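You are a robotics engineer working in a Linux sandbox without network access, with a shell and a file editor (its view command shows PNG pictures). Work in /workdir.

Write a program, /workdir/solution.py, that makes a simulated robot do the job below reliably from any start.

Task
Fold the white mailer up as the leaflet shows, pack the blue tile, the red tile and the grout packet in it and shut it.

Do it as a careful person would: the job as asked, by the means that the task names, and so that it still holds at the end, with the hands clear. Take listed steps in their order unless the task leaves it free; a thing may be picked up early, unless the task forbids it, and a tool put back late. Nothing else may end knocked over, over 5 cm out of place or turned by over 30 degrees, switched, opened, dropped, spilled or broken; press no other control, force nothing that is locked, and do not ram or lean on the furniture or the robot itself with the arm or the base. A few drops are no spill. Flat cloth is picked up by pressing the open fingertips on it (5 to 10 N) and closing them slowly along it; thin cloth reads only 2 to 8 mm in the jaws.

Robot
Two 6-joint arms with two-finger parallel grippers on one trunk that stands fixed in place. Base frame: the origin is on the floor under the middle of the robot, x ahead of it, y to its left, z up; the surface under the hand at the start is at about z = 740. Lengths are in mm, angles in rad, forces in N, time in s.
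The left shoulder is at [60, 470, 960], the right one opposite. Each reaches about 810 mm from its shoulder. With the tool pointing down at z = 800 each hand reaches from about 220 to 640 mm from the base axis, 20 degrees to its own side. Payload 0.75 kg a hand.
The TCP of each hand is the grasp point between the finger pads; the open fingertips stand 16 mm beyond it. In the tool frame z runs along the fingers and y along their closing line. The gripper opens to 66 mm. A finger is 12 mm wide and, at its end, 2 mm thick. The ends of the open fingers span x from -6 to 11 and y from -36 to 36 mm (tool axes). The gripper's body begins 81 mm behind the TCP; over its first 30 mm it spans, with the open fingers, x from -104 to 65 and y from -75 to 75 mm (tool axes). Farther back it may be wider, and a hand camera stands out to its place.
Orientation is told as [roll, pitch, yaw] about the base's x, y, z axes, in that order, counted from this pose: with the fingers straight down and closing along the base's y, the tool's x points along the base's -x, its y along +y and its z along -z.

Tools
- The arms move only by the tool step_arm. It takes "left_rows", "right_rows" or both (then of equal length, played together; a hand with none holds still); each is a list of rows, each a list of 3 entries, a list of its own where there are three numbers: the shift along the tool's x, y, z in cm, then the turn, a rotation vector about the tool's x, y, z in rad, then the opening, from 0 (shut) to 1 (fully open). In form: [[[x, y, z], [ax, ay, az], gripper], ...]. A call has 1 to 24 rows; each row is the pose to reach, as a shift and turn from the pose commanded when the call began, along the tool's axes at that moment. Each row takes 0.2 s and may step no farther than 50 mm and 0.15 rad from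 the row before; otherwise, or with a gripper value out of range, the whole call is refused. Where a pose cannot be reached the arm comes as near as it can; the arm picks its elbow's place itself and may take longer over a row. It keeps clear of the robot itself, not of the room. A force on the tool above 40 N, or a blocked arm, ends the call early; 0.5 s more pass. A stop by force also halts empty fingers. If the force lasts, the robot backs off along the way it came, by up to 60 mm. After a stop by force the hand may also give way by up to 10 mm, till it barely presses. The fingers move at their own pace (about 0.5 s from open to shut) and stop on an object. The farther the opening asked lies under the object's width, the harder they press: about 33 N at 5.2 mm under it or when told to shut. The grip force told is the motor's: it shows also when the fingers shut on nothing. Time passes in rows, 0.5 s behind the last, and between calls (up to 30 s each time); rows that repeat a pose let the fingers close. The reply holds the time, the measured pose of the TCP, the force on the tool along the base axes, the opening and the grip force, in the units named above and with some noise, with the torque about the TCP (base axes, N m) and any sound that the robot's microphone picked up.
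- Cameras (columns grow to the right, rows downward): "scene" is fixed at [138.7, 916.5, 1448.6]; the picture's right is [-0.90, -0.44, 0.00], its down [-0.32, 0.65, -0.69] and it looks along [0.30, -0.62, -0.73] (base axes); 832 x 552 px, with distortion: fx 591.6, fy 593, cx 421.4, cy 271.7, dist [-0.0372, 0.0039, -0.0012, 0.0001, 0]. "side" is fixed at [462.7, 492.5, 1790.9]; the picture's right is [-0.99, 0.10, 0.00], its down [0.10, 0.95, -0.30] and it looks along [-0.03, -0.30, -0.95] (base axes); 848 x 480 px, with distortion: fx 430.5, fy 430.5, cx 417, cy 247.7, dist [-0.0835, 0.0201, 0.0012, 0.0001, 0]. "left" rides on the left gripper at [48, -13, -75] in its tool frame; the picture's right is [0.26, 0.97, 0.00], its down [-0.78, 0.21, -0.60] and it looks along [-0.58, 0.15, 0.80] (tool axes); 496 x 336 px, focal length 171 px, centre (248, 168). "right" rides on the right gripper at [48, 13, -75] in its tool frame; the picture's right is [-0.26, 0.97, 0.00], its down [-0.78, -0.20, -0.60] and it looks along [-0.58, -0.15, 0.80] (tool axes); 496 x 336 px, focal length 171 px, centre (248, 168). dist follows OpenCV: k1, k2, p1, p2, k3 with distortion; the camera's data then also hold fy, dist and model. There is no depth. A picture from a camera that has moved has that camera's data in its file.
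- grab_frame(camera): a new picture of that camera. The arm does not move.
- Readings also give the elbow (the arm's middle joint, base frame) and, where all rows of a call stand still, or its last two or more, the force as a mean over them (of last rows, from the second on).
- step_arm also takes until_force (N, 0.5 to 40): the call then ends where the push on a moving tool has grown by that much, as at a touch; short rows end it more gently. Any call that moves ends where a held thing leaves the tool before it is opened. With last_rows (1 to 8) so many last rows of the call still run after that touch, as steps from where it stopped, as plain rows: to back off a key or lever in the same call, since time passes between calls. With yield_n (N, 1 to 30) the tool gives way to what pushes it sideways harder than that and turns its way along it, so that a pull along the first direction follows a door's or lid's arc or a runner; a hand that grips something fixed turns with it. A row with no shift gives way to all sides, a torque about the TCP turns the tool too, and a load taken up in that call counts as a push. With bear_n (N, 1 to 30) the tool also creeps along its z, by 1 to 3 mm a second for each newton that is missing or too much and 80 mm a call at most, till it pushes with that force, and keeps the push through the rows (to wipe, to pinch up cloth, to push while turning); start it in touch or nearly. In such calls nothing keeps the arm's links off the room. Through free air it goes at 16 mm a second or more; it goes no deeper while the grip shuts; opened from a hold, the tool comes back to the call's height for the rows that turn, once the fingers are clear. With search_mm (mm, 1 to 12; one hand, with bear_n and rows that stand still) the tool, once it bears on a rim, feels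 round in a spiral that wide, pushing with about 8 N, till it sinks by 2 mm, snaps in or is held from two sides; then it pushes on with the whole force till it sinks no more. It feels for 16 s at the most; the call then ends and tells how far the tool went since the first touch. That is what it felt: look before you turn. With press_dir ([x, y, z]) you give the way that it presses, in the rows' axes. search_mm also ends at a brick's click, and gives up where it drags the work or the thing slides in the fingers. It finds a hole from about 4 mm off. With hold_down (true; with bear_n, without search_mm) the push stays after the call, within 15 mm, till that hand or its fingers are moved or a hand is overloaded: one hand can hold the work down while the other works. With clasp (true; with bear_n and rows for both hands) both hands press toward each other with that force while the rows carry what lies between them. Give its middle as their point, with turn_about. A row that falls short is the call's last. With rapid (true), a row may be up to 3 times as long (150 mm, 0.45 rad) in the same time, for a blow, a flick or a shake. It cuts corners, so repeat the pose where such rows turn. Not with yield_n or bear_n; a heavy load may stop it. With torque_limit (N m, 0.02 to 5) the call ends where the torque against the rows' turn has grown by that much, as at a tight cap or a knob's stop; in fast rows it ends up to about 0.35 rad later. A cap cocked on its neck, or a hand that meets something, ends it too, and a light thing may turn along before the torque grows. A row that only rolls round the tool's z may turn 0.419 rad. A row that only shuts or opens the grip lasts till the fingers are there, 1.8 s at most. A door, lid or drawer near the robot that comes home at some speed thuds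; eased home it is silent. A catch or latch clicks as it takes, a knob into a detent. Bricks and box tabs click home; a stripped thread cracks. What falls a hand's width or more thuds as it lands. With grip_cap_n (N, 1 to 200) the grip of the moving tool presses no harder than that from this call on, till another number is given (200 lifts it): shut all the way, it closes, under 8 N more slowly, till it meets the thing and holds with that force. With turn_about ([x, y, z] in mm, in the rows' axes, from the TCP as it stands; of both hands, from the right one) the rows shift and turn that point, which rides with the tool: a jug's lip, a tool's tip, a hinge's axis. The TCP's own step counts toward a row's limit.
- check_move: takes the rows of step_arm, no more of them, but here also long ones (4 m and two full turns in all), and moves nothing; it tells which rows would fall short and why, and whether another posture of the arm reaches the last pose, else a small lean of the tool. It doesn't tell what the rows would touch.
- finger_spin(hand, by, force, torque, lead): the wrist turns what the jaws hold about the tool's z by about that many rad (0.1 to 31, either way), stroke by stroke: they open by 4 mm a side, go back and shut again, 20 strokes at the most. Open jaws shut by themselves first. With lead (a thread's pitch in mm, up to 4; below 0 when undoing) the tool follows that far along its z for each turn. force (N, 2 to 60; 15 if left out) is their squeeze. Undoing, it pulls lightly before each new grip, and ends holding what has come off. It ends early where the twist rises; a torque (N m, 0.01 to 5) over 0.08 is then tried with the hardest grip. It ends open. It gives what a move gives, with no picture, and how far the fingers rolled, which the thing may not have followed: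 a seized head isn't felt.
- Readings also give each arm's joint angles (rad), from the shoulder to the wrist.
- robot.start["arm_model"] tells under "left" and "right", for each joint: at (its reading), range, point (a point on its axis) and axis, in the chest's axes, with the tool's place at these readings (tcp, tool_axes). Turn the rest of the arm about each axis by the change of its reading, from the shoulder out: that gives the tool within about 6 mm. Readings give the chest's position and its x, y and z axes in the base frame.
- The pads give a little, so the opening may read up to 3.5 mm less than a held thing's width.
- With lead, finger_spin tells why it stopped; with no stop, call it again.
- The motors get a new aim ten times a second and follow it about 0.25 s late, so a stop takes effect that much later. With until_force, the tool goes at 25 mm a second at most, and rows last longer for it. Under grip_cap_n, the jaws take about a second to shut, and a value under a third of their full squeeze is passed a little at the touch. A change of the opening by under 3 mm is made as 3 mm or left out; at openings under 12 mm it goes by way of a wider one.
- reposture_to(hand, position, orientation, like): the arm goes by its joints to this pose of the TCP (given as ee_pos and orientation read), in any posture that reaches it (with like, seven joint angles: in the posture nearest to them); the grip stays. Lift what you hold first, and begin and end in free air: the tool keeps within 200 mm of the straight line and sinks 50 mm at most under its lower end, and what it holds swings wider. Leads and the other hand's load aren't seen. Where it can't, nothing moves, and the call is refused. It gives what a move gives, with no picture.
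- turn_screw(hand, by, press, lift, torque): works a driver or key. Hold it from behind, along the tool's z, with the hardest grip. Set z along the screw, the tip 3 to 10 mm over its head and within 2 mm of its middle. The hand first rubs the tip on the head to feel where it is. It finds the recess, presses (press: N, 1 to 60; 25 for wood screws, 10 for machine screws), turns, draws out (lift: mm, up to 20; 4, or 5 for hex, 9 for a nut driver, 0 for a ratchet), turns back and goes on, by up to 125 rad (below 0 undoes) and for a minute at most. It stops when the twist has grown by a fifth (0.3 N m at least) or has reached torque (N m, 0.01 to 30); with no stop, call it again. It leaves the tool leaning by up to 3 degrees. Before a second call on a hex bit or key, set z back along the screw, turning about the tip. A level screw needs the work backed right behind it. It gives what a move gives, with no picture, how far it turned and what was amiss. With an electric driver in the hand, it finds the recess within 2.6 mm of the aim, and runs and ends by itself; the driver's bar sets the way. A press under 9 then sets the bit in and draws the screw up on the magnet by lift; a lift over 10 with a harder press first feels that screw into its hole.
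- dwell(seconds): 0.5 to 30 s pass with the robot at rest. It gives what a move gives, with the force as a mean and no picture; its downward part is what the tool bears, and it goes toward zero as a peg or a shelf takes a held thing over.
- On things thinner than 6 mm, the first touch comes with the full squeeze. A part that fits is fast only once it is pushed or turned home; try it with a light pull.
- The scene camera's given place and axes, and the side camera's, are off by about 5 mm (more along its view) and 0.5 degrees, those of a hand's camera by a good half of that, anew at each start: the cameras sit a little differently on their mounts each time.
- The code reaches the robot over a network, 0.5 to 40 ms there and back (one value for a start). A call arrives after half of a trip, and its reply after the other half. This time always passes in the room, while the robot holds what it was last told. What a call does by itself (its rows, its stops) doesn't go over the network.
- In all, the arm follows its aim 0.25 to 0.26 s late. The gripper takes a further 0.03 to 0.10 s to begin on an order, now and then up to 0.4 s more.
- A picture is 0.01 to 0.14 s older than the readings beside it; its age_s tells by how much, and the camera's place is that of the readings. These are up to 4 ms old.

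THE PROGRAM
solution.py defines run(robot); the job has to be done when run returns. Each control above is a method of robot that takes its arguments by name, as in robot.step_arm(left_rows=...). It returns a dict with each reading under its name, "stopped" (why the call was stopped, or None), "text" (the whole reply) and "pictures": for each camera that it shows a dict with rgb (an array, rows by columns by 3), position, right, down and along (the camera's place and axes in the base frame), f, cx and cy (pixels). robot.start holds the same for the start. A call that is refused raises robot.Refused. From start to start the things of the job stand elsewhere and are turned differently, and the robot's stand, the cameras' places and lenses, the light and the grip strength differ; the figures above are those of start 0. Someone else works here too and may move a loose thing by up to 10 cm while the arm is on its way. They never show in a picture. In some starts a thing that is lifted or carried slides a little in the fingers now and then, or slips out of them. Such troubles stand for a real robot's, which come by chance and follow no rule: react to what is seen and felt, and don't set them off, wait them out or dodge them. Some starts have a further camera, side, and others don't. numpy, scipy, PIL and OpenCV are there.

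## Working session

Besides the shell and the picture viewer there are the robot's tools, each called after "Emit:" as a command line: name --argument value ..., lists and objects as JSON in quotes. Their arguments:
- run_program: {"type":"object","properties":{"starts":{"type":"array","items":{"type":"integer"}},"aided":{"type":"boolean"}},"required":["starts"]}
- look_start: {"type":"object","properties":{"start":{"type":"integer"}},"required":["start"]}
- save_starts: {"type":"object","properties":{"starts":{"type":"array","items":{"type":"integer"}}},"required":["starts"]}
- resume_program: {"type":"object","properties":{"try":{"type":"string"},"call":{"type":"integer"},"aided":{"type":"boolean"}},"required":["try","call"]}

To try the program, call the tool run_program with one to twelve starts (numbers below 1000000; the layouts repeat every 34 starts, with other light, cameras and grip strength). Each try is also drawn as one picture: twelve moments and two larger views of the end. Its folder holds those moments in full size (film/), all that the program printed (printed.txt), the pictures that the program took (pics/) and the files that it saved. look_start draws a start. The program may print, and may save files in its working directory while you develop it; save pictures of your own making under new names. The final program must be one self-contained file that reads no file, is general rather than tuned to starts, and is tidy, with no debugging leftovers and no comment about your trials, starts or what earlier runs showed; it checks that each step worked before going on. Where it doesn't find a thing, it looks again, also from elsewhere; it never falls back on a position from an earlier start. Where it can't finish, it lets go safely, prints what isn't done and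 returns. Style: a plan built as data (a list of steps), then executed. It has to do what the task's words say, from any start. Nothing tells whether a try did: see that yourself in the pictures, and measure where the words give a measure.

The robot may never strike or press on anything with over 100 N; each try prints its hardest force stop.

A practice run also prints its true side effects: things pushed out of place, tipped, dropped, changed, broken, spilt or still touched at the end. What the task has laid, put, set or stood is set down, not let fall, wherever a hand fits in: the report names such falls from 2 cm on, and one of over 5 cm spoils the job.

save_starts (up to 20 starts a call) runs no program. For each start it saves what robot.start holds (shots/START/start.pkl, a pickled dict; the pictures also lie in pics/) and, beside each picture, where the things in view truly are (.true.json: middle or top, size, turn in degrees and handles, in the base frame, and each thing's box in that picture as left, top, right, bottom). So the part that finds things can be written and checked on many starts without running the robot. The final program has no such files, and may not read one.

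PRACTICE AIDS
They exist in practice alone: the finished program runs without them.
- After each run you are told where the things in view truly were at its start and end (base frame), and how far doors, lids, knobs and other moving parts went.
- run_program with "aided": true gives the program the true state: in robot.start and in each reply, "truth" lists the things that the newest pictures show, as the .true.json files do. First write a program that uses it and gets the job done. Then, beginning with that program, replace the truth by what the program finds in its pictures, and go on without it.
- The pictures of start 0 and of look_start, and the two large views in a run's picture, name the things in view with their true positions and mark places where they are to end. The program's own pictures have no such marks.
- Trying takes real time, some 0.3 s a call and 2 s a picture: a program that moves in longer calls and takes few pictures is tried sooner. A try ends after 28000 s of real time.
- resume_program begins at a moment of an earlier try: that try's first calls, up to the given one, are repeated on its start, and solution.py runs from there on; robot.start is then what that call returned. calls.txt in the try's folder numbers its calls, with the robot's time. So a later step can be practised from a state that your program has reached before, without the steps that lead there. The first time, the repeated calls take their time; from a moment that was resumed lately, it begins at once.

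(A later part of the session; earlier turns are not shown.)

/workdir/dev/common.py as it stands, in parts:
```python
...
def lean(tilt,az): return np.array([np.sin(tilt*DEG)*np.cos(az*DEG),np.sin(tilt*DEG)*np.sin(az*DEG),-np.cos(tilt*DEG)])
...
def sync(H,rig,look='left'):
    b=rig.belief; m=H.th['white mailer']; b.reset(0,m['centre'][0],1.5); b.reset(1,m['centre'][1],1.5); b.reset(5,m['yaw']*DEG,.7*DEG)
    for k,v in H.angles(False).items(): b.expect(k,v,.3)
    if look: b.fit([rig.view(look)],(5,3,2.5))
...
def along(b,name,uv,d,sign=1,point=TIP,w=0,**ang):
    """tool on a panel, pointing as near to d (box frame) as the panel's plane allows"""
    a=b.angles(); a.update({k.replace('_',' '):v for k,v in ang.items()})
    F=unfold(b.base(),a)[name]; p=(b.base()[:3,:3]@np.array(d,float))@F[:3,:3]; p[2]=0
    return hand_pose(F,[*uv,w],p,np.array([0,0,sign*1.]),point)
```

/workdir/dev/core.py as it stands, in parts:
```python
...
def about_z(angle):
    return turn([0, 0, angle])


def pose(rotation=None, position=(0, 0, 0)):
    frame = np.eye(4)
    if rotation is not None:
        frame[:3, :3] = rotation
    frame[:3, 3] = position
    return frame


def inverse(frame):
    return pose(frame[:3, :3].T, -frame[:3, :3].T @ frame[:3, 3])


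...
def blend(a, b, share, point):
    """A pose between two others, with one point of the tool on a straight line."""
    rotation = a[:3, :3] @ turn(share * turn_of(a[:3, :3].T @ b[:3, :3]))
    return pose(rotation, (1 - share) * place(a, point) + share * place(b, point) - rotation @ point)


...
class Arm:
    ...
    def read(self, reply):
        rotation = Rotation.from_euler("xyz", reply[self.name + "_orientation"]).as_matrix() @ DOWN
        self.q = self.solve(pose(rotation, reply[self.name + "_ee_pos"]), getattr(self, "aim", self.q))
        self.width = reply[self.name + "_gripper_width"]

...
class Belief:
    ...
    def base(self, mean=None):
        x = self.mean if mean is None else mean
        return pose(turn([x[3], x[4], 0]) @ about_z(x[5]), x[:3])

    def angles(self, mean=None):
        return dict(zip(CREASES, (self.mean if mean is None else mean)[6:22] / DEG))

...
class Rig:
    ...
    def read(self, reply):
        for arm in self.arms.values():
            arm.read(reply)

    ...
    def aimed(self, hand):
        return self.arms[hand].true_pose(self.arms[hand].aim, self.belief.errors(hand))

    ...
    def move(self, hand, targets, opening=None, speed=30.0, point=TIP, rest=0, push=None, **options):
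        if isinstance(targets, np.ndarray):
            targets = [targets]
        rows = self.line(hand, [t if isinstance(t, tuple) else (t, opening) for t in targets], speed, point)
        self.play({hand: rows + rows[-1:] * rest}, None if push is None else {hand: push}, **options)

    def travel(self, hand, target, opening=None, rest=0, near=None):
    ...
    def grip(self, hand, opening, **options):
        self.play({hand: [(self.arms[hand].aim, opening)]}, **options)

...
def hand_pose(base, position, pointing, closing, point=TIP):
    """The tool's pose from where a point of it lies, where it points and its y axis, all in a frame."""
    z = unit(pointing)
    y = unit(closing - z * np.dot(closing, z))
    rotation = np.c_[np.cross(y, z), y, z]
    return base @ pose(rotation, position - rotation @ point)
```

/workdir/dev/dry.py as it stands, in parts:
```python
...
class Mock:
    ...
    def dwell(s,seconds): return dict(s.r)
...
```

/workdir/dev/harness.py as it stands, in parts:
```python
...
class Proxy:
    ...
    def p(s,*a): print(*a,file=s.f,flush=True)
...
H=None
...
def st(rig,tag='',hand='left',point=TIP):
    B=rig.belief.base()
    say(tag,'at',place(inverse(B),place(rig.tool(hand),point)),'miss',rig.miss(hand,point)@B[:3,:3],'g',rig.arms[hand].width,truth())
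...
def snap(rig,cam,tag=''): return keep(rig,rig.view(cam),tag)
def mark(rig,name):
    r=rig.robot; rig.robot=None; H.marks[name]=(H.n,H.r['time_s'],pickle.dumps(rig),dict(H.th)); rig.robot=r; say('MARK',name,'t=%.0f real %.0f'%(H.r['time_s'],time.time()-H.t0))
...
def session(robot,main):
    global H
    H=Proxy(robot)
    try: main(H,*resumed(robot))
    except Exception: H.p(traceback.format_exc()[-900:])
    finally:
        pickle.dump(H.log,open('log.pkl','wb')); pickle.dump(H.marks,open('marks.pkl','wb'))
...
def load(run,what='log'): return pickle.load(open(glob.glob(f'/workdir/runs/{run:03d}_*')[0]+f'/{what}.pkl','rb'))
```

Emit:
run_program --starts '[5]' --aided true

```text
start 5: the program ran to its end; ended at 22 s after 306 calls; force stops 0; side effects: none; picture: runs/015_start5/film.png
truly, at the start (base frame, mm): white mailer middle [388.0, 224.0, 741.0], turned -92.0 degrees; blue tile middle [483.0, -228.0, 757.0], turned -29.0 degrees; white mailer inside top [392.0, 223.0, 742.0], turned -92.0 degrees; red tile middle [528.0, -156.0, 757.0], turned -29.0 degrees; grout packet middle [572.0, -84.0, 758.0], turned -34.0 degrees; sample board middle [528.0, -156.0, 744.0], turned -31.0 degrees; white mailer right inner wall middle [380.0, 22.0, 741.0], turned to 0.0 degrees (shut 90.0, open 0.0); white mailer right front ear middle [290.0, 106.0, 741.0], turned to -0.0 degrees (shut 90.0, open 0.0); white mailer front wall middle [293.0, 227.0, 741.0], turned to 0.0 degrees (shut 90.0, open 0.0); white mailer right outer wall middle [383.0, 94.0, 741.0], turned to 0.0 degrees (shut 90.0, open 0.0); white mailer right wall top middle [381.0, 57.0, 741.0], turned to 0.0 degrees (shut 90.0, open 0.0); white mailer right back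 ear middle [477.0, 99.0, 741.0], turned to 0.0 degrees (shut 90.0, open 0.0); white mailer back wall middle [483.0, 220.0, 741.0], turned to -0.0 degrees (shut 90.0, open 0.0); white mailer left front ear middle [299.0, 348.0, 741.0], turned to -0.0 degrees (shut 90.0, open 0.0); white mailer left outer wall middle [392.0, 353.0, 741.0], turned to -0.0 degrees (shut 90.0, open 0.0); white mailer left wall top middle [394.0, 390.0, 741.0], turned to 0.0 degrees (shut 90.0, open 0.0)
truly, at the end (base frame, mm): white mailer middle [388.0, 224.0, 741.0], turned -92.0 degrees; blue tile middle [483.0, -228.0, 757.0], turned -29.0 degrees; white mailer inside top [392.0, 223.0, 742.0], turned -92.0 degrees; red tile middle [528.0, -156.0, 757.0], turned -29.0 degrees; grout packet middle [572.0, -84.0, 758.0], turned -34.0 degrees; sample board middle [528.0, -156.0, 744.0], turned -31.0 degrees; white mailer right inner wall middle [380.0, 22.0, 741.0], turned to 0.0 degrees (shut 90.0, open 0.0); white mailer right wall top middle [381.0, 57.0, 741.0], turned to 0.0 degrees (shut 90.0, open 0.0); white mailer right back ear middle [477.0, 99.0, 741.0], turned to 0.0 degrees (shut 90.0, open 0.0); white mailer right outer wall middle [383.0, 94.0, 741.0], turned to 0.0 degrees (shut 90.0, open 0.0); white mailer right lid wing middle [573.0, 103.0, 741.0], turned to 0.0 degrees (shut 90.0, open 0.0); white mailer right front ear middle [290.0, 106.0, 741.0], turned to -0.0 degrees (shut 90.0, open 0.0); white mailer left inner wall middle [395.0, 425.0, 741.0], turned to 0.0 degrees (shut 90.0, open 0.0); white mailer left wall top middle [394.0, 390.0, 741.0], turned to 0.0 degrees (shut 90.0, open 0.0); white mailer left outer wall middle [392.0, 353.0, 741.0], turned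 to -0.0 degrees (shut 90.0, open 0.0); white mailer back wall middle [483.0, 220.0, 741.0], turned to -0.0 degrees (shut 90.0, open 0.0)
truly, parts that move: white mailer right inner wall turns from 90 (shut) to 0 (open) degrees: 0 at the start, 0 to 0 on the way, 0 at the end; white mailer right front ear turns from 90 (shut) to 0 (open) degrees: -0 at the start, -0 to -0 on the way, -0 at the end; white mailer front wall turns from 90 (shut) to 0 (open) degrees: 0 at the start, 0 to 0 on the way, 0 at the end; white mailer right outer wall turns from 90 (shut) to 0 (open) degrees: 0 at the start, 0 to 0 on the way, 0 at the end; white mailer right wall top turns from 90 (shut) to 0 (open) degrees: 0 at the start, 0 to 0 on the way, 0 at the end; white mailer right back ear turns from 90 (shut) to 0 (open) degrees: 0 at the start, 0 to 0 on the way, 0 at the end; white mailer back wall turns from 90 (shut) to 0 (open) degrees: -0 at the start, -0 to -0 on the way, -0 at the end; white mailer left front ear turns from 90 (shut) to 0 (open) degrees: -0 at the start, -0 to -0 on the way, -0 at the end
```

```bash
cd /workdir; cut -c1-600 runs/015*/log.txt
```

```text
left hand would fall short: row 2 (row 2: the arm would meet the robot's body; short by 132.0 mm and 0.0 rad; no clear posture reaches the last pose from here) {'stopped': None, 'left hand would fall short': "row 2 (row 2: the arm would meet the robot's body; short by 132.0 mm and 0.0 rad; no clear posture reaches the last pose from here)", 'truth': [{'name': 'white mailer', 'centre': [388.0, 224.0, 741.0], 'size': [191.0, 122.0, 2.0], 'yaw': -92.0, 'tilt': 0, 'foot_top_z': [740.0, 742.0]}, {'name': 'blue tile', 'centre': [483.0, -228.0, 757.0], 'size': [100.0, 50.0, 16.0], 'yaw': -29.0, 'tilt
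left hand would fall short: row 1, 2 (row 1: joint 6 at its end (1 is at the shoulder); short by 103.0 mm and 0.977 rad; no clear posture reaches the last pose from here) {'stopped': None, 'left hand would fall short': 'row 1, 2 (row 1: joint 6 at its end (1 is at the shoulder); short by 103.0 mm and 0.977 rad; no clear posture reaches the last pose from here)', 'truth': [{'name': 'white mailer', 'centre': [388.0, 224.0, 741.0], 'size': [191.0, 122.0, 2.0], 'yaw': -92.0, 'tilt': 0, 'foot_top_z': [740.0, 742.0]}, {'name': 'blue tile', 'centre': [483.0, -228.0, 757.0], 'size': [100.0, 50.0, 16.0
every row is in reach {'stopped': None, 'every row is in reach': '', 'truth': [{'name': 'white mailer', 'centre': [388.0, 224.0, 741.0], 'size': [191.0, 122.0, 2.0], 'yaw': -92.0, 'tilt': 0, 'foot_top_z': [740.0, 742.0]}, {'name': 'blue tile', 'centre': [483.0, -228.0, 757.0], 'size': [100.0, 50.0, 16.0], 'yaw': -29.0, 'tilt': 0, 'foot_top_z': [749.0, 765.0]}, {'name': 'white mailer inside', 'top': [392.0, 223.0, 742.0], 'size': [152.0, 96.0], 'yaw': -92.0}, {'name': 'red tile', 'centre': [528.0, -156.0, 757.0], 'size': [100.0, 50.0, 16.0], 'yaw': -29.0, 'tilt': 0, 'foot_top_z': [749.0, 765.0]
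left hand would fall short: row 2 (row 2: the arm would meet the robot's body; short by 179.0 mm and 0.0 rad; no clear posture reaches the last pose from here) {'stopped': None, 'left hand would fall short': "row 2 (row 2: the arm would meet the robot's body; short by 179.0 mm and 0.0 rad; no clear posture reaches the last pose from here)", 'truth': [{'name': 'white mailer', 'centre': [388.0, 224.0, 741.0], 'size': [191.0, 122.0, 2.0], 'yaw': -92.0, 'tilt': 0, 'foot_top_z': [740.0, 742.0]}, {'name': 'blue tile', 'centre': [483.0, -228.0, 757.0], 'size': [100.0, 50.0, 16.0], 'yaw': -29.0, 'tilt
every row is in reach {'stopped': None, 'every row is in reach': '', 'truth': [{'name': 'white mailer', 'centre': [388.0, 224.0, 741.0], 'size': [191.0, 122.0, 2.0], 'yaw': -92.0, 'tilt': 0, 'foot_top_z': [740.0, 742.0]}, {'name': 'blue tile', 'centre': [483.0, -228.0, 757.0], 'size': [100.0, 50.0, 16.0], 'yaw': -29.0, 'tilt': 0, 'foot_top_z': [749.0, 765.0]}, {'name': 'white mailer inside', 'top': [392.0, 223.0, 742.0], 'size': [152.0, 96.0], 'yaw': -92.0}, {'name': 'red tile', 'centre': [528.0, -156.0, 757.0], 'size': [100.0, 50.0, 16.0], 'yaw': -29.0, 'tilt': 0, 'foot_top_z': [749.0, 765.0]
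```

```bash
cd /workdir/dev; cat > t7.py <<'E'
from common import *
import re
from scipy.optimize import least_squares
out=pickle.load(open('/workdir/runs/015_start5/probe.pkl','rb'))
st0=pickle.load(open('/workdir/shots/5/start.pkl','rb')); arms={h:Arm(h,st0) for h in ('left','right')}
D=[];free=[]
for hand,A,B,t,_ in out:
    m=re.search(r"short: row 2 \(row 2: the arm would meet the robot's body; short by ([\d.]+) mm and ([\d.]+)",t)
    if m: M=B.copy(); M[0,3]+=float(m[1]); D.append((hand,M))
    elif t.startswith('every'): free.append((hand,A,B))
import collections; print(len(D),len(free),collections.Counter(re.sub(r'[\d.]+','',o[3])[:90] for o in out).most_common(8))
Ms=np.array([M for h,M in D])
def dist(P,x):
    dx=P[...,0]-x[0]; dz=np.maximum(P[...,2]-x[2],x[1]-P[...,2])
    return np.hypot(np.maximum(dx,0),np.maximum(dz,0))+np.minimum(np.maximum(dx,dz),0)
rng=np.random.default_rng(0)
best=None
for tr in range(30):
    S=np.array([[0,35,0,15],[0,45,-50,30],[-8,60,-96,35],[-80,0,-110,40],[45,0,-85,30],[0,0,-200,45],[0,0,-150,40]],float)+rng.normal(0,6,(7,4))
    def res(p):
        S=p[3:].reshape(-1,4); S=np.r_[S,S*[1,-1,1,1]]
        P=np.einsum('nij,kj->nki',Ms[:,:3,:3],S[:,:3])+Ms[:,None,:3,3]
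        return np.r_[(dist(P,p[:3])-S[:,3]).min(1),(p[:3]-[165,790,833])*.1,(p[3:]-S0)*.01]
    S0=S.ravel(); r=least_squares(res,np.r_[165,790,833,S0],loss='cauchy',f_scale=3,max_nfev=60)
    if best is None or r.cost<best.cost: best=r
print(best.x[:3]); print(best.x[3:].reshape(-1,4)); print(np.percentile(best.fun[:len(D)],[0,2,5,25,50,75,90,95,100]))
E
python3 t7.py
```

```text
163 54 [("left hand would fall short: row  (row : the arm would meet the robot's body; short by  mm ", 86), ("right hand would fall short: row  (row : the arm would meet the robot's body; short by  mm", 77), ('every row is in reach', 54), ('right hand would fall short: row ,  (row : joint  at its end ( is at the shoulder); short ', 19), ('left hand would fall short: row ,  (row : joint  at its end ( is at the shoulder); short b', 17), ('left hand would fall short: row  (row : joint  at its end ( is at the shoulder); short by ', 15), ('right hand would fall short: row  (row : joint  at its end ( is at the shoulder); short by', 10), ('right hand would fall short: row ,  (row : the arm is stretched; short by  mm and  rad; an', 9)]
[165.1 767.9 828.4]
[[   4.3   31.2    9.1   22.2]
 [   0.6   29.8  -45.3   50.2]
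 [   0.6   56.4  -93.    36.7]
 [-101.     9.1 -115.2   27.9]
 [  62.3   12.8  -78.7   17.3]
 [  -0.2   14.9 -197.2   35.7]
 [  19.6  -26.8 -171.    34.5]]
[-10.8  -8.   -6.1  -1.1   0.2   1.2   4.2  14.8  46.5]
```

```bash
cd /workdir/dev
cat > exp.py <<'E'
from common import *
def run(robot): session(robot,main)
def main(H,rig,at):
    b=rig.belief; sync(H,rig); B=b.base()
    P=lambda w: hand_pose(B,[-50,20,w],lean(15,0),[0,1,0])
    rig.travel('left',P(60),0); rig.move('left',P(1),speed=10); rig.move('left',P(1),push=[0,0,-6])
    LF=np.array([3,35.3,16])
    A=38*DEG; D=[-np.cos(A),0,-np.sin(A)]
    R=lambda u,w: hand_pose(B,[u,-106,w],D,[0,0,-1.],LF)
    rig.move('right',[R(165,20)],66,rest=2); rig.move('right',[R(160,3),R(140,3)],speed=6); snap(rig,'right'); st(rig,'under','right',LF)
    G=lambda f: along(b,'right front ear',(136,-106),D,-1,front=f,right_front_ear=np.arctan(np.cos(f*DEG)*np.tan(A))/DEG)
    rig.move('right',[(blend(R(140,3),G(15),s,TIP),66*(1-s)) for s in np.linspace(0,1,8)],speed=10,rest=2); snap(rig,'right'); st(rig,'grip','right')
    rig.move('right',[G(f) for f in np.linspace(15,90,16)]); snap(rig,'right'); st(rig,'90','right')
    rig.grip('right',66); st(rig,'open','right'); rig.move('right',pose(None,B[:3,0]*40)@G(90)); snap(rig,'right'); st(rig,'free','right')
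    for s in (2,10,30): H.dwell(seconds=s); st(rig,'dwell')
    mark(rig,'f90')
    d=[-np.cos(55*DEG),0,-np.sin(55*DEG)]
    for goal in (90,120,135):
        sync(H,rig,None); a=max(b.angles()['front'],45)
        K=lambda a,u=0,v=0: along(b,'front',(70+u,-114+v),d,-1,front=a)
        rig.move('right',[K(a,100,-40),K(a,25,-40)],30); rig.move('right',K(a),speed=10); rig.grip('right',0)
        rig.move('right',[K(x) for x in np.linspace(a,goal,int(abs(goal-a)/5)+2)]); st(rig,'held','right')
        rig.grip('right',66); rig.move('right',K(goal,20,-40),speed=10); snap(rig,'right'); st(rig,'free','right'); H.dwell(seconds=10); st(rig,'10s','right')
    H.dwell(seconds=30); st(rig,'40s')
    mark(rig,'f135')
E
python3 dry.py 5 13 held
```

```text
call 52
  File "/workdir/dev/harness.py", line 55, in session
    try: main(H,*resumed(robot))
         ~~~~^^^^^^^^^^^^^^^^^^^
  File "/workdir/dev/exp.py", line 22, in main
    rig.move('right',[K(x) for x in np.linspace(a,goal,int(abs(goal-a)/5)+2)]); st(rig,'held','right')
    ~~~~~~~~^^^^^^^^^^^^^^^^^^^^^^^^^^^^^^^^^^^^^^^^^^^^^^^^^^^^^^^^^^^^^^^^^^
  File "/workdir/dev/core.py", line 666, in move
    self.play({hand: rows + rows[-1:] * rest}, None if push is None else {hand: push}, **options)
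    ~~~~~~~~~^^^^^^^^^^^^^^^^^^^^^^^^^^^^^^^^^^^^^^^^^^^^^^^^^^^^^^^^^^^^^^^^^^^^^^^^^^^^^^^^^^^^
  File "/workdir/dev/core.py", line 631, in play
    raise Failure(f"the {hand} arm cannot reach that far")
core.Failure: the right arm cannot reach that far
```

```bash
cd /workdir/dev; python3 - <<'E'
s=open('exp.py').read()
i=s.index("    d=[-np.cos(55")
s=s[:i]+'''    d=[-np.cos(65*DEG),0,-np.sin(65*DEG)]
    for goal in (90,110,130,150):
        sync(H,rig,None); a=max(b.angles()['front'],30)-8
        K=lambda a,w=0: hand_pose(b.base(),[70,-61-(68 if a<90 else 60)*np.cos(a*DEG),(68*np.sin(a*DEG)-10 if a<90 else 60*np.sin(a*DEG))+w],d,[0,-1.,0],np.array([3,33,16.]))
        rig.move('right',[K(90,60),K(a,30),K(a)],66)
        rig.move('right',[K(x) for x in np.linspace(a,goal,int(abs(goal-a)/5)+2)]); st(rig,'held','right')
        rig.move('right',[K(x) for x in np.linspace(goal,a,int(abs(goal-a)/8)+2)]); st(rig,'back','right')
        rig.move('right',K(a,50)); snap(rig,'right'); st(rig,'free','right'); H.dwell(seconds=10); st(rig,'10s','right')
    H.dwell(seconds=30); st(rig,'40s')
    mark(rig,'f150')
'''
open('exp.py','w').write(s)
E
python3 dry.py 5 13 held
```

```text
call 52
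  File "/workdir/dev/harness.py", line 55, in session
    try: main(H,*resumed(robot))
         ~~~~^^^^^^^^^^^^^^^^^^^
  File "/workdir/dev/exp.py", line 21, in main
    rig.move('right',[K(90,60),K(a,30),K(a)],66)
    ~~~~~~~~^^^^^^^^^^^^^^^^^^^^^^^^^^^^^^^^^^^^
  File "/workdir/dev/core.py", line 666, in move
    self.play({hand: rows + rows[-1:] * rest}, None if push is None else {hand: push}, **options)
    ~~~~~~~~~^^^^^^^^^^^^^^^^^^^^^^^^^^^^^^^^^^^^^^^^^^^^^^^^^^^^^^^^^^^^^^^^^^^^^^^^^^^^^^^^^^^^
  File "/workdir/dev/core.py", line 631, in play
    raise Failure(f"the {hand} arm cannot reach that far")
core.Failure: the right arm cannot reach that far
```

```bash
cd /workdir/dev; sed -i 's/d,\[0,-1.,0\],np.array(\[3,33,16.\]))/d,[0,-1.,0],np.array([3,33,16.]))/; s/65\*DEG/52*DEG/g' exp.py; python3 dry.py 5 13 held
```

```text
call 52
  File "/workdir/dev/harness.py", line 55, in session
    try: main(H,*resumed(robot))
         ~~~~^^^^^^^^^^^^^^^^^^^
  File "/workdir/dev/exp.py", line 22, in main
    rig.move('right',[K(x) for x in np.linspace(a,goal,int(abs(goal-a)/5)+2)]); st(rig,'held','right')
    ~~~~~~~~^^^^^^^^^^^^^^^^^^^^^^^^^^^^^^^^^^^^^^^^^^^^^^^^^^^^^^^^^^^^^^^^^^
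  File "/workdir/dev/core.py", line 666, in move
    self.play({hand: rows + rows[-1:] * rest}, None if push is None else {hand: push}, **options)
    ~~~~~~~~~^^^^^^^^^^^^^^^^^^^^^^^^^^^^^^^^^^^^^^^^^^^^^^^^^^^^^^^^^^^^^^^^^^^^^^^^^^^^^^^^^^^^
  File "/workdir/dev/core.py", line 631, in play
    raise Failure(f"the {hand} arm cannot reach that far")
core.Failure: the right arm cannot reach that far
```

```bash
cd /workdir/dev; python3 - <<'E'
s=open('exp.py').read()
i=s.index("    d=[-np.cos(52")
t=s[i:].replace("'right'","'left'").replace("d=[-np.cos(52*DEG),0,-np.sin(52*DEG)]","""d=[0,0,-1.]
    Q=lambda w: hand_pose(B,[105,20,w],lean(45,180),[0,-1,0])
    rig.move('right',Q(80),0); rig.move('right',Q(1),speed=10); rig.move('right',Q(1),push=[0,0,-6]); rig.move('left',P(130)); rig.travel('left',hand_pose(B,[-40,-60,130],d,[0,-1,0]))""").replace('[70,','[-40,')
open('exp.py','w').write(s[:i]+t)
E
python3 dry.py 5 13 held
```

```text
call 52
dry ok t=188
```

Emit:
resume_program --try "013_start5" --call 52 --aided true

```text
start 5: the program ran to its end; ended at 302 s after 49 calls; force stops 0; side effects: sample box right side is still touched; picture: runs/016_start5/film.png
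truly, at the start (base frame, mm): white mailer middle [388.0, 224.0, 741.0], turned -92.0 degrees; blue tile middle [483.0, -228.0, 757.0], turned -29.0 degrees; white mailer inside top [392.0, 223.0, 742.0], turned -92.0 degrees; red tile middle [528.0, -156.0, 757.0], turned -29.0 degrees; grout packet middle [572.0, -84.0, 758.0], turned -34.0 degrees; sample board middle [528.0, -156.0, 744.0], turned -31.0 degrees; white mailer right inner wall middle [380.0, 22.0, 741.0], turned to 0.0 degrees (shut 90.0, open 0.0); white mailer right front ear middle [290.0, 106.0, 741.0], turned to -0.0 degrees (shut 90.0, open 0.0); white mailer front wall middle [293.0, 227.0, 741.0], turned to 0.0 degrees (shut 90.0, open 0.0); white mailer right outer wall middle [383.0, 94.0, 741.0], turned to 0.0 degrees (shut 90.0, open 0.0); white mailer right wall top middle [381.0, 57.0, 741.0], turned to 0.0 degrees (shut 90.0, open 0.0); white mailer right back ear middle [477.0, 99.0, 741.0], turned to 0.0 degrees (shut 90.0, open 0.0); white mailer back wall middle [483.0, 220.0, 741.0], turned to -0.0 degrees (shut 90.0, open 0.0); white mailer left front ear middle [299.0, 348.0, 741.0], turned to -0.0 degrees (shut 90.0, open 0.0); white mailer left outer wall middle [392.0, 353.0, 741.0], turned to -0.0 degrees (shut 90.0, open 0.0); white mailer left wall top middle [394.0, 390.0, 741.0], turned to 0.0 degrees (shut 90.0, open 0.0)
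truly, at the end (base frame, mm): white mailer middle [406.0, 221.0, 741.0], turned -96.0 degrees; blue tile middle [483.0, -228.0, 757.0], turned -29.0 degrees; white mailer inside top [410.0, 221.0, 742.0], turned -96.0 degrees; red tile middle [528.0, -156.0, 757.0], turned -29.0 degrees; grout packet middle [572.0, -84.0, 758.0], turned -34.0 degrees; white mailer right outer wall middle [391.0, 92.0, 741.0], turned to -0.0 degrees (shut 90.0, open 0.0); white mailer right wall top middle [387.0, 56.0, 741.0], turned to 1.1 degrees (shut 90.0, open 0.0); white mailer right back ear middle [485.0, 91.0, 741.0], turned to 0.7 degrees (shut 90.0, open 0.0); white mailer front wall middle [337.0, 229.0, 773.0], turned to 74.8 degrees (shut 90.0, open 0.0); white mailer right front ear middle [322.0, 109.0, 772.0], turned to -2.1 degrees (shut 90.0, open 0.0); white mailer right inner wall middle [383.0, 21.0, 742.0], turned to 0.1 degrees (shut 90.0, open 0.0); white mailer left front ear middle [350.0, 349.0, 772.0], turned to -1.1 degrees (shut 90.0, open 0.0); white mailer back wall middle [500.0, 211.0, 741.0], turned to -0.0 degrees (shut 90.0, open 0.0); white mailer left outer wall middle [420.0, 351.0, 741.0], turned to -0.0 degrees (shut 90.0, open 0.0); white mailer right lid wing middle [582.0, 87.0, 741.0], turned to 0.6 degrees (shut 90.0, open 0.0); white mailer left wall top middle [425.0, 387.0, 741.0], turned to 0.6 degrees (shut 90.0, open 0.0)
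truly, parts that move: white mailer right inner wall turns from 90 (shut) to 0 (open) degrees: 0 at the start, 0 to 0.2 on the way, 0.1 at the end; white mailer right front ear turns from 90 (shut) to 0 (open) degrees: -0 at the start, -7.9 to 36.6 on the way, -2.1 at the end; white mailer front wall turns from 90 (shut) to 0 (open) degrees: 0 at the start, 0 to 146.3 on the way, 74.8 at the end; white mailer right outer wall turns from 90 (shut) to 0 (open) degrees: 0 at the start, -2.5 to 0.6 on the way, -0 at the end; white mailer right wall top turns from 90 (shut) to 0 (open) degrees: 0 at the start, 0 to 2.1 on the way, 1.1 at the end; white mailer right back ear turns from 90 (shut) to 0 (open) degrees: 0 at the start, 0 to 0.7 on the way, 0.7 at the end; white mailer back wall turns from 90 (shut) to 0 (open) degrees: -0 at the start, -0.1 to 0.1 on the way, -0 at the end; white mailer left front ear turns from 90 (shut) to 0 (open) degrees: -0 at the start, -6 to 0.3 on the way, -1.1 at the end
```

```bash
cd /workdir; ./last 4 .6
```

```text
09:34
52 resumed 013_start5 held 0.9
60 under at [142.8 -99.1   2.9] miss [-2.8 -6.9  0.1] g 65.9 | T 394 221 741 -93 t0 F=8 rfe=7
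62 grip at [ 126.2 -100.6   34.5] miss [1.2 2.8 2.8] g 0.8 | T 395 221 741 -93 t0 F=12 rfe=37
64 90 at [136.1 -62.3  44.7] miss [-0.1  1.3  1.1] g 0.8 | T 394 220 741 -93 t0 F=88 rfe=1
65 open at [136.1 -62.4  44.5] miss [-0.1  1.4  1.3] g 65.9 | T 394 220 741 -93 t0 F=44 rfe=18
67 free at [175.  -59.9  46.8] miss [ 1.  -1.1 -1. ] g 65.9 | T 394 220 741 -93 t0 F=41 rfe=15
68 dwell at [-49.4  18.7   3.3] miss [-0.6  1.3 -2.3] g 0.0 | T 394 220 741 -93 t0 F=41 rfe=15
69 dwell at [-49.4  18.7   3.3] miss [-0.6  1.3 -2.3] g 0.0 | T 395 220 741 -93 t0 F=41 rfe=15
70 dwell at [-49.4  18.7   3.3] miss [-0.6  1.3 -2.3] g 0.0 | T 395 220 741 -93 t0 F=41 rfe=15
70 MARK f90 t=174 real 93
78 held at [-38.6 -30.9  58.9] miss [-1.4  2.9  1.1] g 65.9 | T 395 220 742 -93 t1 F=89 ro=1 rfe=15 rbe=1
79 back at [-41.7 -84.5  27. ] miss [ 1.7 -0.4  0.1] g 65.5 | T 395 220 741 -93 t0 F=44 rw=1 rfe=15 rbe=1
81 free at [-41.  -84.8  76.9] miss [ 1.1 -0.2  0.2] g 65.5 | T 395 220 741 -93 t0 F=44 rw=1 rfe=15 rbe=1
82 10s at [-41.  -84.8  76.9] miss [ 1.1 -0.2  0.2] g 65.5 | T 395 220 741 -93 t0 F=44 rw=1 rfe=15 rbe=1
84 held at [-39.1 -12.9  56.3] miss [-0.9  5.4  0.1] g 65.9 | T 396 220 742 -93 t1 F=105 ro=-2 rr=2 rfe=15 rbe=1 lo=1 lbe=1
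85 back at [-40.8 -83.9  31.5] miss [ 0.8  1.  -1.4] g 65.5 | T 397 220 741 -94 t0 F=52 rr=1 rw=1 rfe=14 rbe=1
87 free at [-39.3 -82.5  80.5] miss [-0.7 -0.4 -0.4] g 65.5 | T 397 220 741 -94 t0 F=52 rr=1 rw=1 rfe=14 rbe=1
88 10s at [-39.3 -82.5  80.5] miss [-0.7 -0.4 -0.4] g 65.5 | T 397 220 741 -94 t0 F=52 rr=1 rw=1 rfe=14 rbe=1
90 held at [-38.9   8.2  46.2] miss [-1.1  2.3 -0.2] g 65.9 | T 404 221 741 -96 t0 F=123 rr=1 rfe=1 rbe=1 lr=1 lfe=-1 lbe=1
91 back at [-41.5 -76.6  37.8] miss [ 1.5 -0.7 -0.9] g 65.5 | T 404 221 741 -96 t0 F=62 rr=1 rw=1 rfe=10 rbe=1 lr=1 lfe=-1
93 free at [-40.9 -77.9  87.1] miss [ 0.9  0.6 -0.3] g 65.5 | T 404 221 741 -96 t0 F=62 rr=1 rw=1 rfe=10 rbe=1 lr=1 lfe=-1
94 10s at [-40.9 -77.9  87.1] miss [ 0.9  0.6 -0.3] g 65.5 | T 404 221 741 -96 t0 F=62 rr=1 rw=1 rfe=10 rbe=1 lr=1 lfe=-1
96 held at [-38.6  21.5  33. ] miss [-1.4  2.5 -3. ] g 65.9 | T 406 221 741 -96 t0 F=146 rr=1 rfe=-8 rbe=1 lr=1 lfe=-6 lbe=1
97 back at [-41.2 -68.1  44.5] miss [ 1.2 -0.3  0.2] g 65.5 | T 406 221 741 -96 t0 F=75 rr=1 rw=1 rfe=-2 rbe=1 lr=1 lfe=-1
99 free at [-40.2 -67.3  92.5] miss [ 0.2 -1.   2.2] g 65.5 | T 406 221 741 -96 t0 F=75 rr=1 rw=1 rfe=-2 rbe=1 lr=1 lfe=-1
100 10s at [-40.2 -67.3  92.5] miss [ 0.2 -1.   2.2] g 65.5 | T 406 221 741 -96 t0 F=75 rr=1 rw=1 rfe=-2 rbe=1 lr=1 lfe=-1
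101 40s at [-40.2 -67.3  92.5] miss [ 0.2 -1.   2.2] g 65.5 | T 406 221 741 -96 t0 F=75 rr=1 rw=1 rfe=-2 rbe=1 lr=1 lfe=-1
101 MARK f150 t=302 real 319
```

```bash
cd /workdir/dev
cat > exp.py <<'E'
from common import *
def run(robot): session(robot,main)
def main(H,rig,at):
    b=rig.belief; sync(H,rig); B=b.base()
    PT=np.array([3,18,16.])
    for goal,force,wait in ((165,0,0),(180,5,0),(180,20,10)):
        sync(H,rig,None); a=min(b.angles()['front'],85)-5
        K=lambda a,w=0,r=52: hand_pose(b.base(),[50,-61-r*np.cos(a*DEG),r*np.sin(a*DEG)+w+2],lean(20,90),[0,-1.,0],PT)
        rig.move('left',[K(a-20,60),K(a-20)],36)
        rig.move('left',[K(x) for x in np.linspace(a,goal,int(abs(goal-a)/8)+2)])
        if force: rig.move('left',K(goal),push=[0,0,-force])
        if wait: H.dwell(seconds=wait)
        st(rig,'held','left',PT)
        rig.move('left',[K(x) for x in np.linspace(goal,a-20,int(abs(goal-a)/8)+2)])
        rig.move('left',K(a-20,60)); snap(rig,'left'); st(rig,'free','left')
    rig.move('right',pose(None,[0,-50,80])@rig.aimed('right'))
    mark(rig,'f180')
    sync(H,rig); B=b.base()
    D=lambda u,v,w,s=0: hand_pose(B,[u,v,w],[0,0,-1.],[-np.cos(s*DEG),-np.sin(s*DEG),0])
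    rig.move('left',[D(0,10,100),D(0,10,10)],66); rig.move('left',D(0,10,1),speed=5); P=[0,0,-5]
    rig.move('left',D(0,10,1),push=P); snap(rig,'left'); st(rig,'press'); rig.move('left',D(-40,10,1),push=P,speed=8); st(rig,'drag'); rig.move('left',D(-40,10,1,25),push=P,speed=5); st(rig,'spin')
    rig.move('left',D(-40,10,90,25)); sync(H,rig); B=b.base()
    rig.move('left',[D(-200,10,90,90),D(-200,10,10,90)]); rig.move('left',D(-200,10,1,90),speed=5); rig.move('left',D(-200,10,1,90),push=P); snap(rig,'left'); st(rig,'press')
    rig.move('left',[B@pose(about_z(x*DEG))@inverse(B)@D(-200,10,1,90) for x in np.linspace(0,-20,10)],push=P); st(rig,'turn')
E
python3 dry.py 5 16 f150
```

```text
call 101
dry ok t=350
```

Emit:
resume_program --try "016_start5" --call 101 --aided true

```text
start 5: the program ran to its end; ended at 316 s after 8 calls; force stops 1, the hardest at 49 N; side effects: sample box front is still touched; sample box right side is still touched; picture: runs/017_start5/film.png
truly, at the start (base frame, mm): white mailer middle [388.0, 224.0, 741.0], turned -92.0 degrees; blue tile middle [483.0, -228.0, 757.0], turned -29.0 degrees; white mailer inside top [392.0, 223.0, 742.0], turned -92.0 degrees; red tile middle [528.0, -156.0, 757.0], turned -29.0 degrees; grout packet middle [572.0, -84.0, 758.0], turned -34.0 degrees; sample board middle [528.0, -156.0, 744.0], turned -31.0 degrees; white mailer right inner wall middle [380.0, 22.0, 741.0], turned to 0.0 degrees (shut 90.0, open 0.0); white mailer right front ear middle [290.0, 106.0, 741.0], turned to -0.0 degrees (shut 90.0, open 0.0); white mailer front wall middle [293.0, 227.0, 741.0], turned to 0.0 degrees (shut 90.0, open 0.0); white mailer right outer wall middle [383.0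, 94.0, 741.0], turned to 0.0 degrees (shut 90.0, open 0.0); white mailer right wall top middle [381.0, 57.0, 741.0], turned to 0.0 degrees (shut 90.0, open 0.0); white mailer right back ear middle [477.0, 99.0, 741.0], turned to 0.0 degrees (shut 90.0, open 0.0); white mailer back wall middle [483.0, 220.0, 741.0], turned to -0.0 degrees (shut 90.0, open 0.0); white mailer left front ear middle [299.0, 348.0, 741.0], turned to -0.0 degrees (shut 90.0, open 0.0); white mailer left outer wall middle [392.0, 353.0, 741.0], turned to -0.0 degrees (shut 90.0, open 0.0); white mailer left wall top middle [394.0, 390.0, 741.0], turned to 0.0 degrees (shut 90.0, open 0.0)
truly, at the end (base frame, mm): white mailer middle [421.0, 211.0, 741.0], turned -97.0 degrees; blue tile middle [483.0, -228.0, 757.0], turned -29.0 degrees; white mailer inside top [425.0, 211.0, 742.0], turned -97.0 degrees; red tile middle [528.0, -156.0, 757.0], turned -29.0 degrees; grout packet middle [572.0, -84.0, 758.0], turned -34.0 degrees; white mailer right outer wall middle [406.0, 82.0, 741.0], turned to 0.0 degrees (shut 90.0, open 0.0); white mailer right front ear middle [370.0, 97.0, 766.0], turned to -21.2 degrees (shut 90.0, open 0.0); white mailer front wall middle [389.0, 215.0, 758.0], turned to 150.3 degrees (shut 90.0, open 0.0); white mailer right wall top middle [402.0, 46.0, 741.0], turned to 0.8 degrees (shut 90.0, open 0.0); white mailer right back ear middle [500.0, 80.0, 741.0], turned to 0.7 degrees (shut 90.0, open 0.0); white mailer right inner wall middle [398.0, 10.0, 742.0], turned to 0.1 degrees (shut 90.0, open 0.0); white mailer back wall middle [515.0, 200.0, 741.0], turned to 0.0 degrees (shut 90.0, open 0.0); white mailer left front ear middle [397.0, 334.0, 765.0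], turned to -19.7 degrees (shut 90.0, open 0.0); white mailer right lid wing middle [597.0, 77.0, 741.0], turned to 0.6 degrees (shut 90.0, open 0.0); white mailer left outer wall middle [436.0, 340.0, 741.0], turned to 0.0 degrees (shut 90.0, open 0.0); white mailer left back ear middle [527.0, 320.0, 742.0], turned to 1.2 degrees (shut 90.0, open 0.0)
truly, parts that move: white mailer right inner wall turns from 90 (shut) to 0 (open) degrees: 0 at the start, 0 to 0.2 on the way, 0.1 at the end; white mailer right front ear turns from 90 (shut) to 0 (open) degrees: -0 at the start, -21.2 to 36.6 on the way, -21.2 at the end; white mailer front wall turns from 90 (shut) to 0 (open) degrees: 0 at the start, 0 to 153.3 on the way, 150.3 at the end; white mailer right outer wall turns from 90 (shut) to 0 (open) degrees: 0 at the start, -2.5 to 0.6 on the way, 0 at the end; white mailer right wall top turns from 90 (shut) to 0 (open) degrees: 0 at the start, 0 to 2.1 on the way, 0.8 at the end; white mailer right back ear turns from 90 (shut) to 0 (open) degrees: 0 at the start, 0 to 0.7 on the way, 0.7 at the end; white mailer back wall turns from 90 (shut) to 0 (open) degrees: -0 at the start, -0.1 to 0.1 on the way, 0 at the end; white mailer left front ear turns from 90 (shut) to 0 (open) degrees: -0 at the start, -19.7 to 0.3 on the way, -19.7 at the end
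```

```bash
cd /workdir; ./last 4 .6
```

```text
09:44
101 resumed 016_start5 f150 6.6
104 held at [55.  -9.4 24.9] miss [-5.  -1.4 -9.5] g 35.9 | T 411 218 741 -96 t0 F=153 rr=1 rw=1 rfe=-16 rbe=1 lfe=-13 lbe=1
107 free at [ 49.7 -78.3 107.8] miss [0.3 0.7 0.1] g 35.5 | T 411 218 741 -96 t0 F=80 rr=1 rw=1 rfe=-2 rbe=1 lfe=-7
  > 109 stopped in row 15 (left hand): the force on the tool passed its limit at 49 N (the readings are from after the stop); the commanded pose is now the measured one
k (most recent call last):
  File "/workdir/dev/harness.py", line 55, in session
    try: main(H,*resumed(robot))
         ~~~~^^^^^^^^^^^^^^^^^^^
  File "/workdir/dev/exp.py", line 10, in main
    rig.move('left',[K(x) for x in np.linspace(a,goal,int(abs(goal-a)/8)+2)])
    ~~~~~~~~^^^^^^^^^^^^^^^^^^^^^^^^^^^^^^^^^^^^^^^^^^^^^^^^^^^^^^^^^^^^^^^^^
  File "/workdir/dev/core.py", line 666, in move
    self.play({hand: rows + rows[-1:] * rest}, None if push is None else {hand: push}, **options)
    ~~~~~~~~~^^^^^^^^^^^^^^^^^^^^^^^^^^^^^^^^^^^^^^^^^^^^^^^^^^^^^^^^^^^^^^^^^^^^^^^^^^^^^^^^^^^^
  File "/workdir/dev/core.py", line 660, in play
    raise Failure("a move was stopped: " + reply["stopped"])
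core.Failure: a move was stopped: stopped in row 15 (left hand): the force on the tool passed its limit at 49 N (the readings are from after the stop); the commanded pose is now the measured one
```

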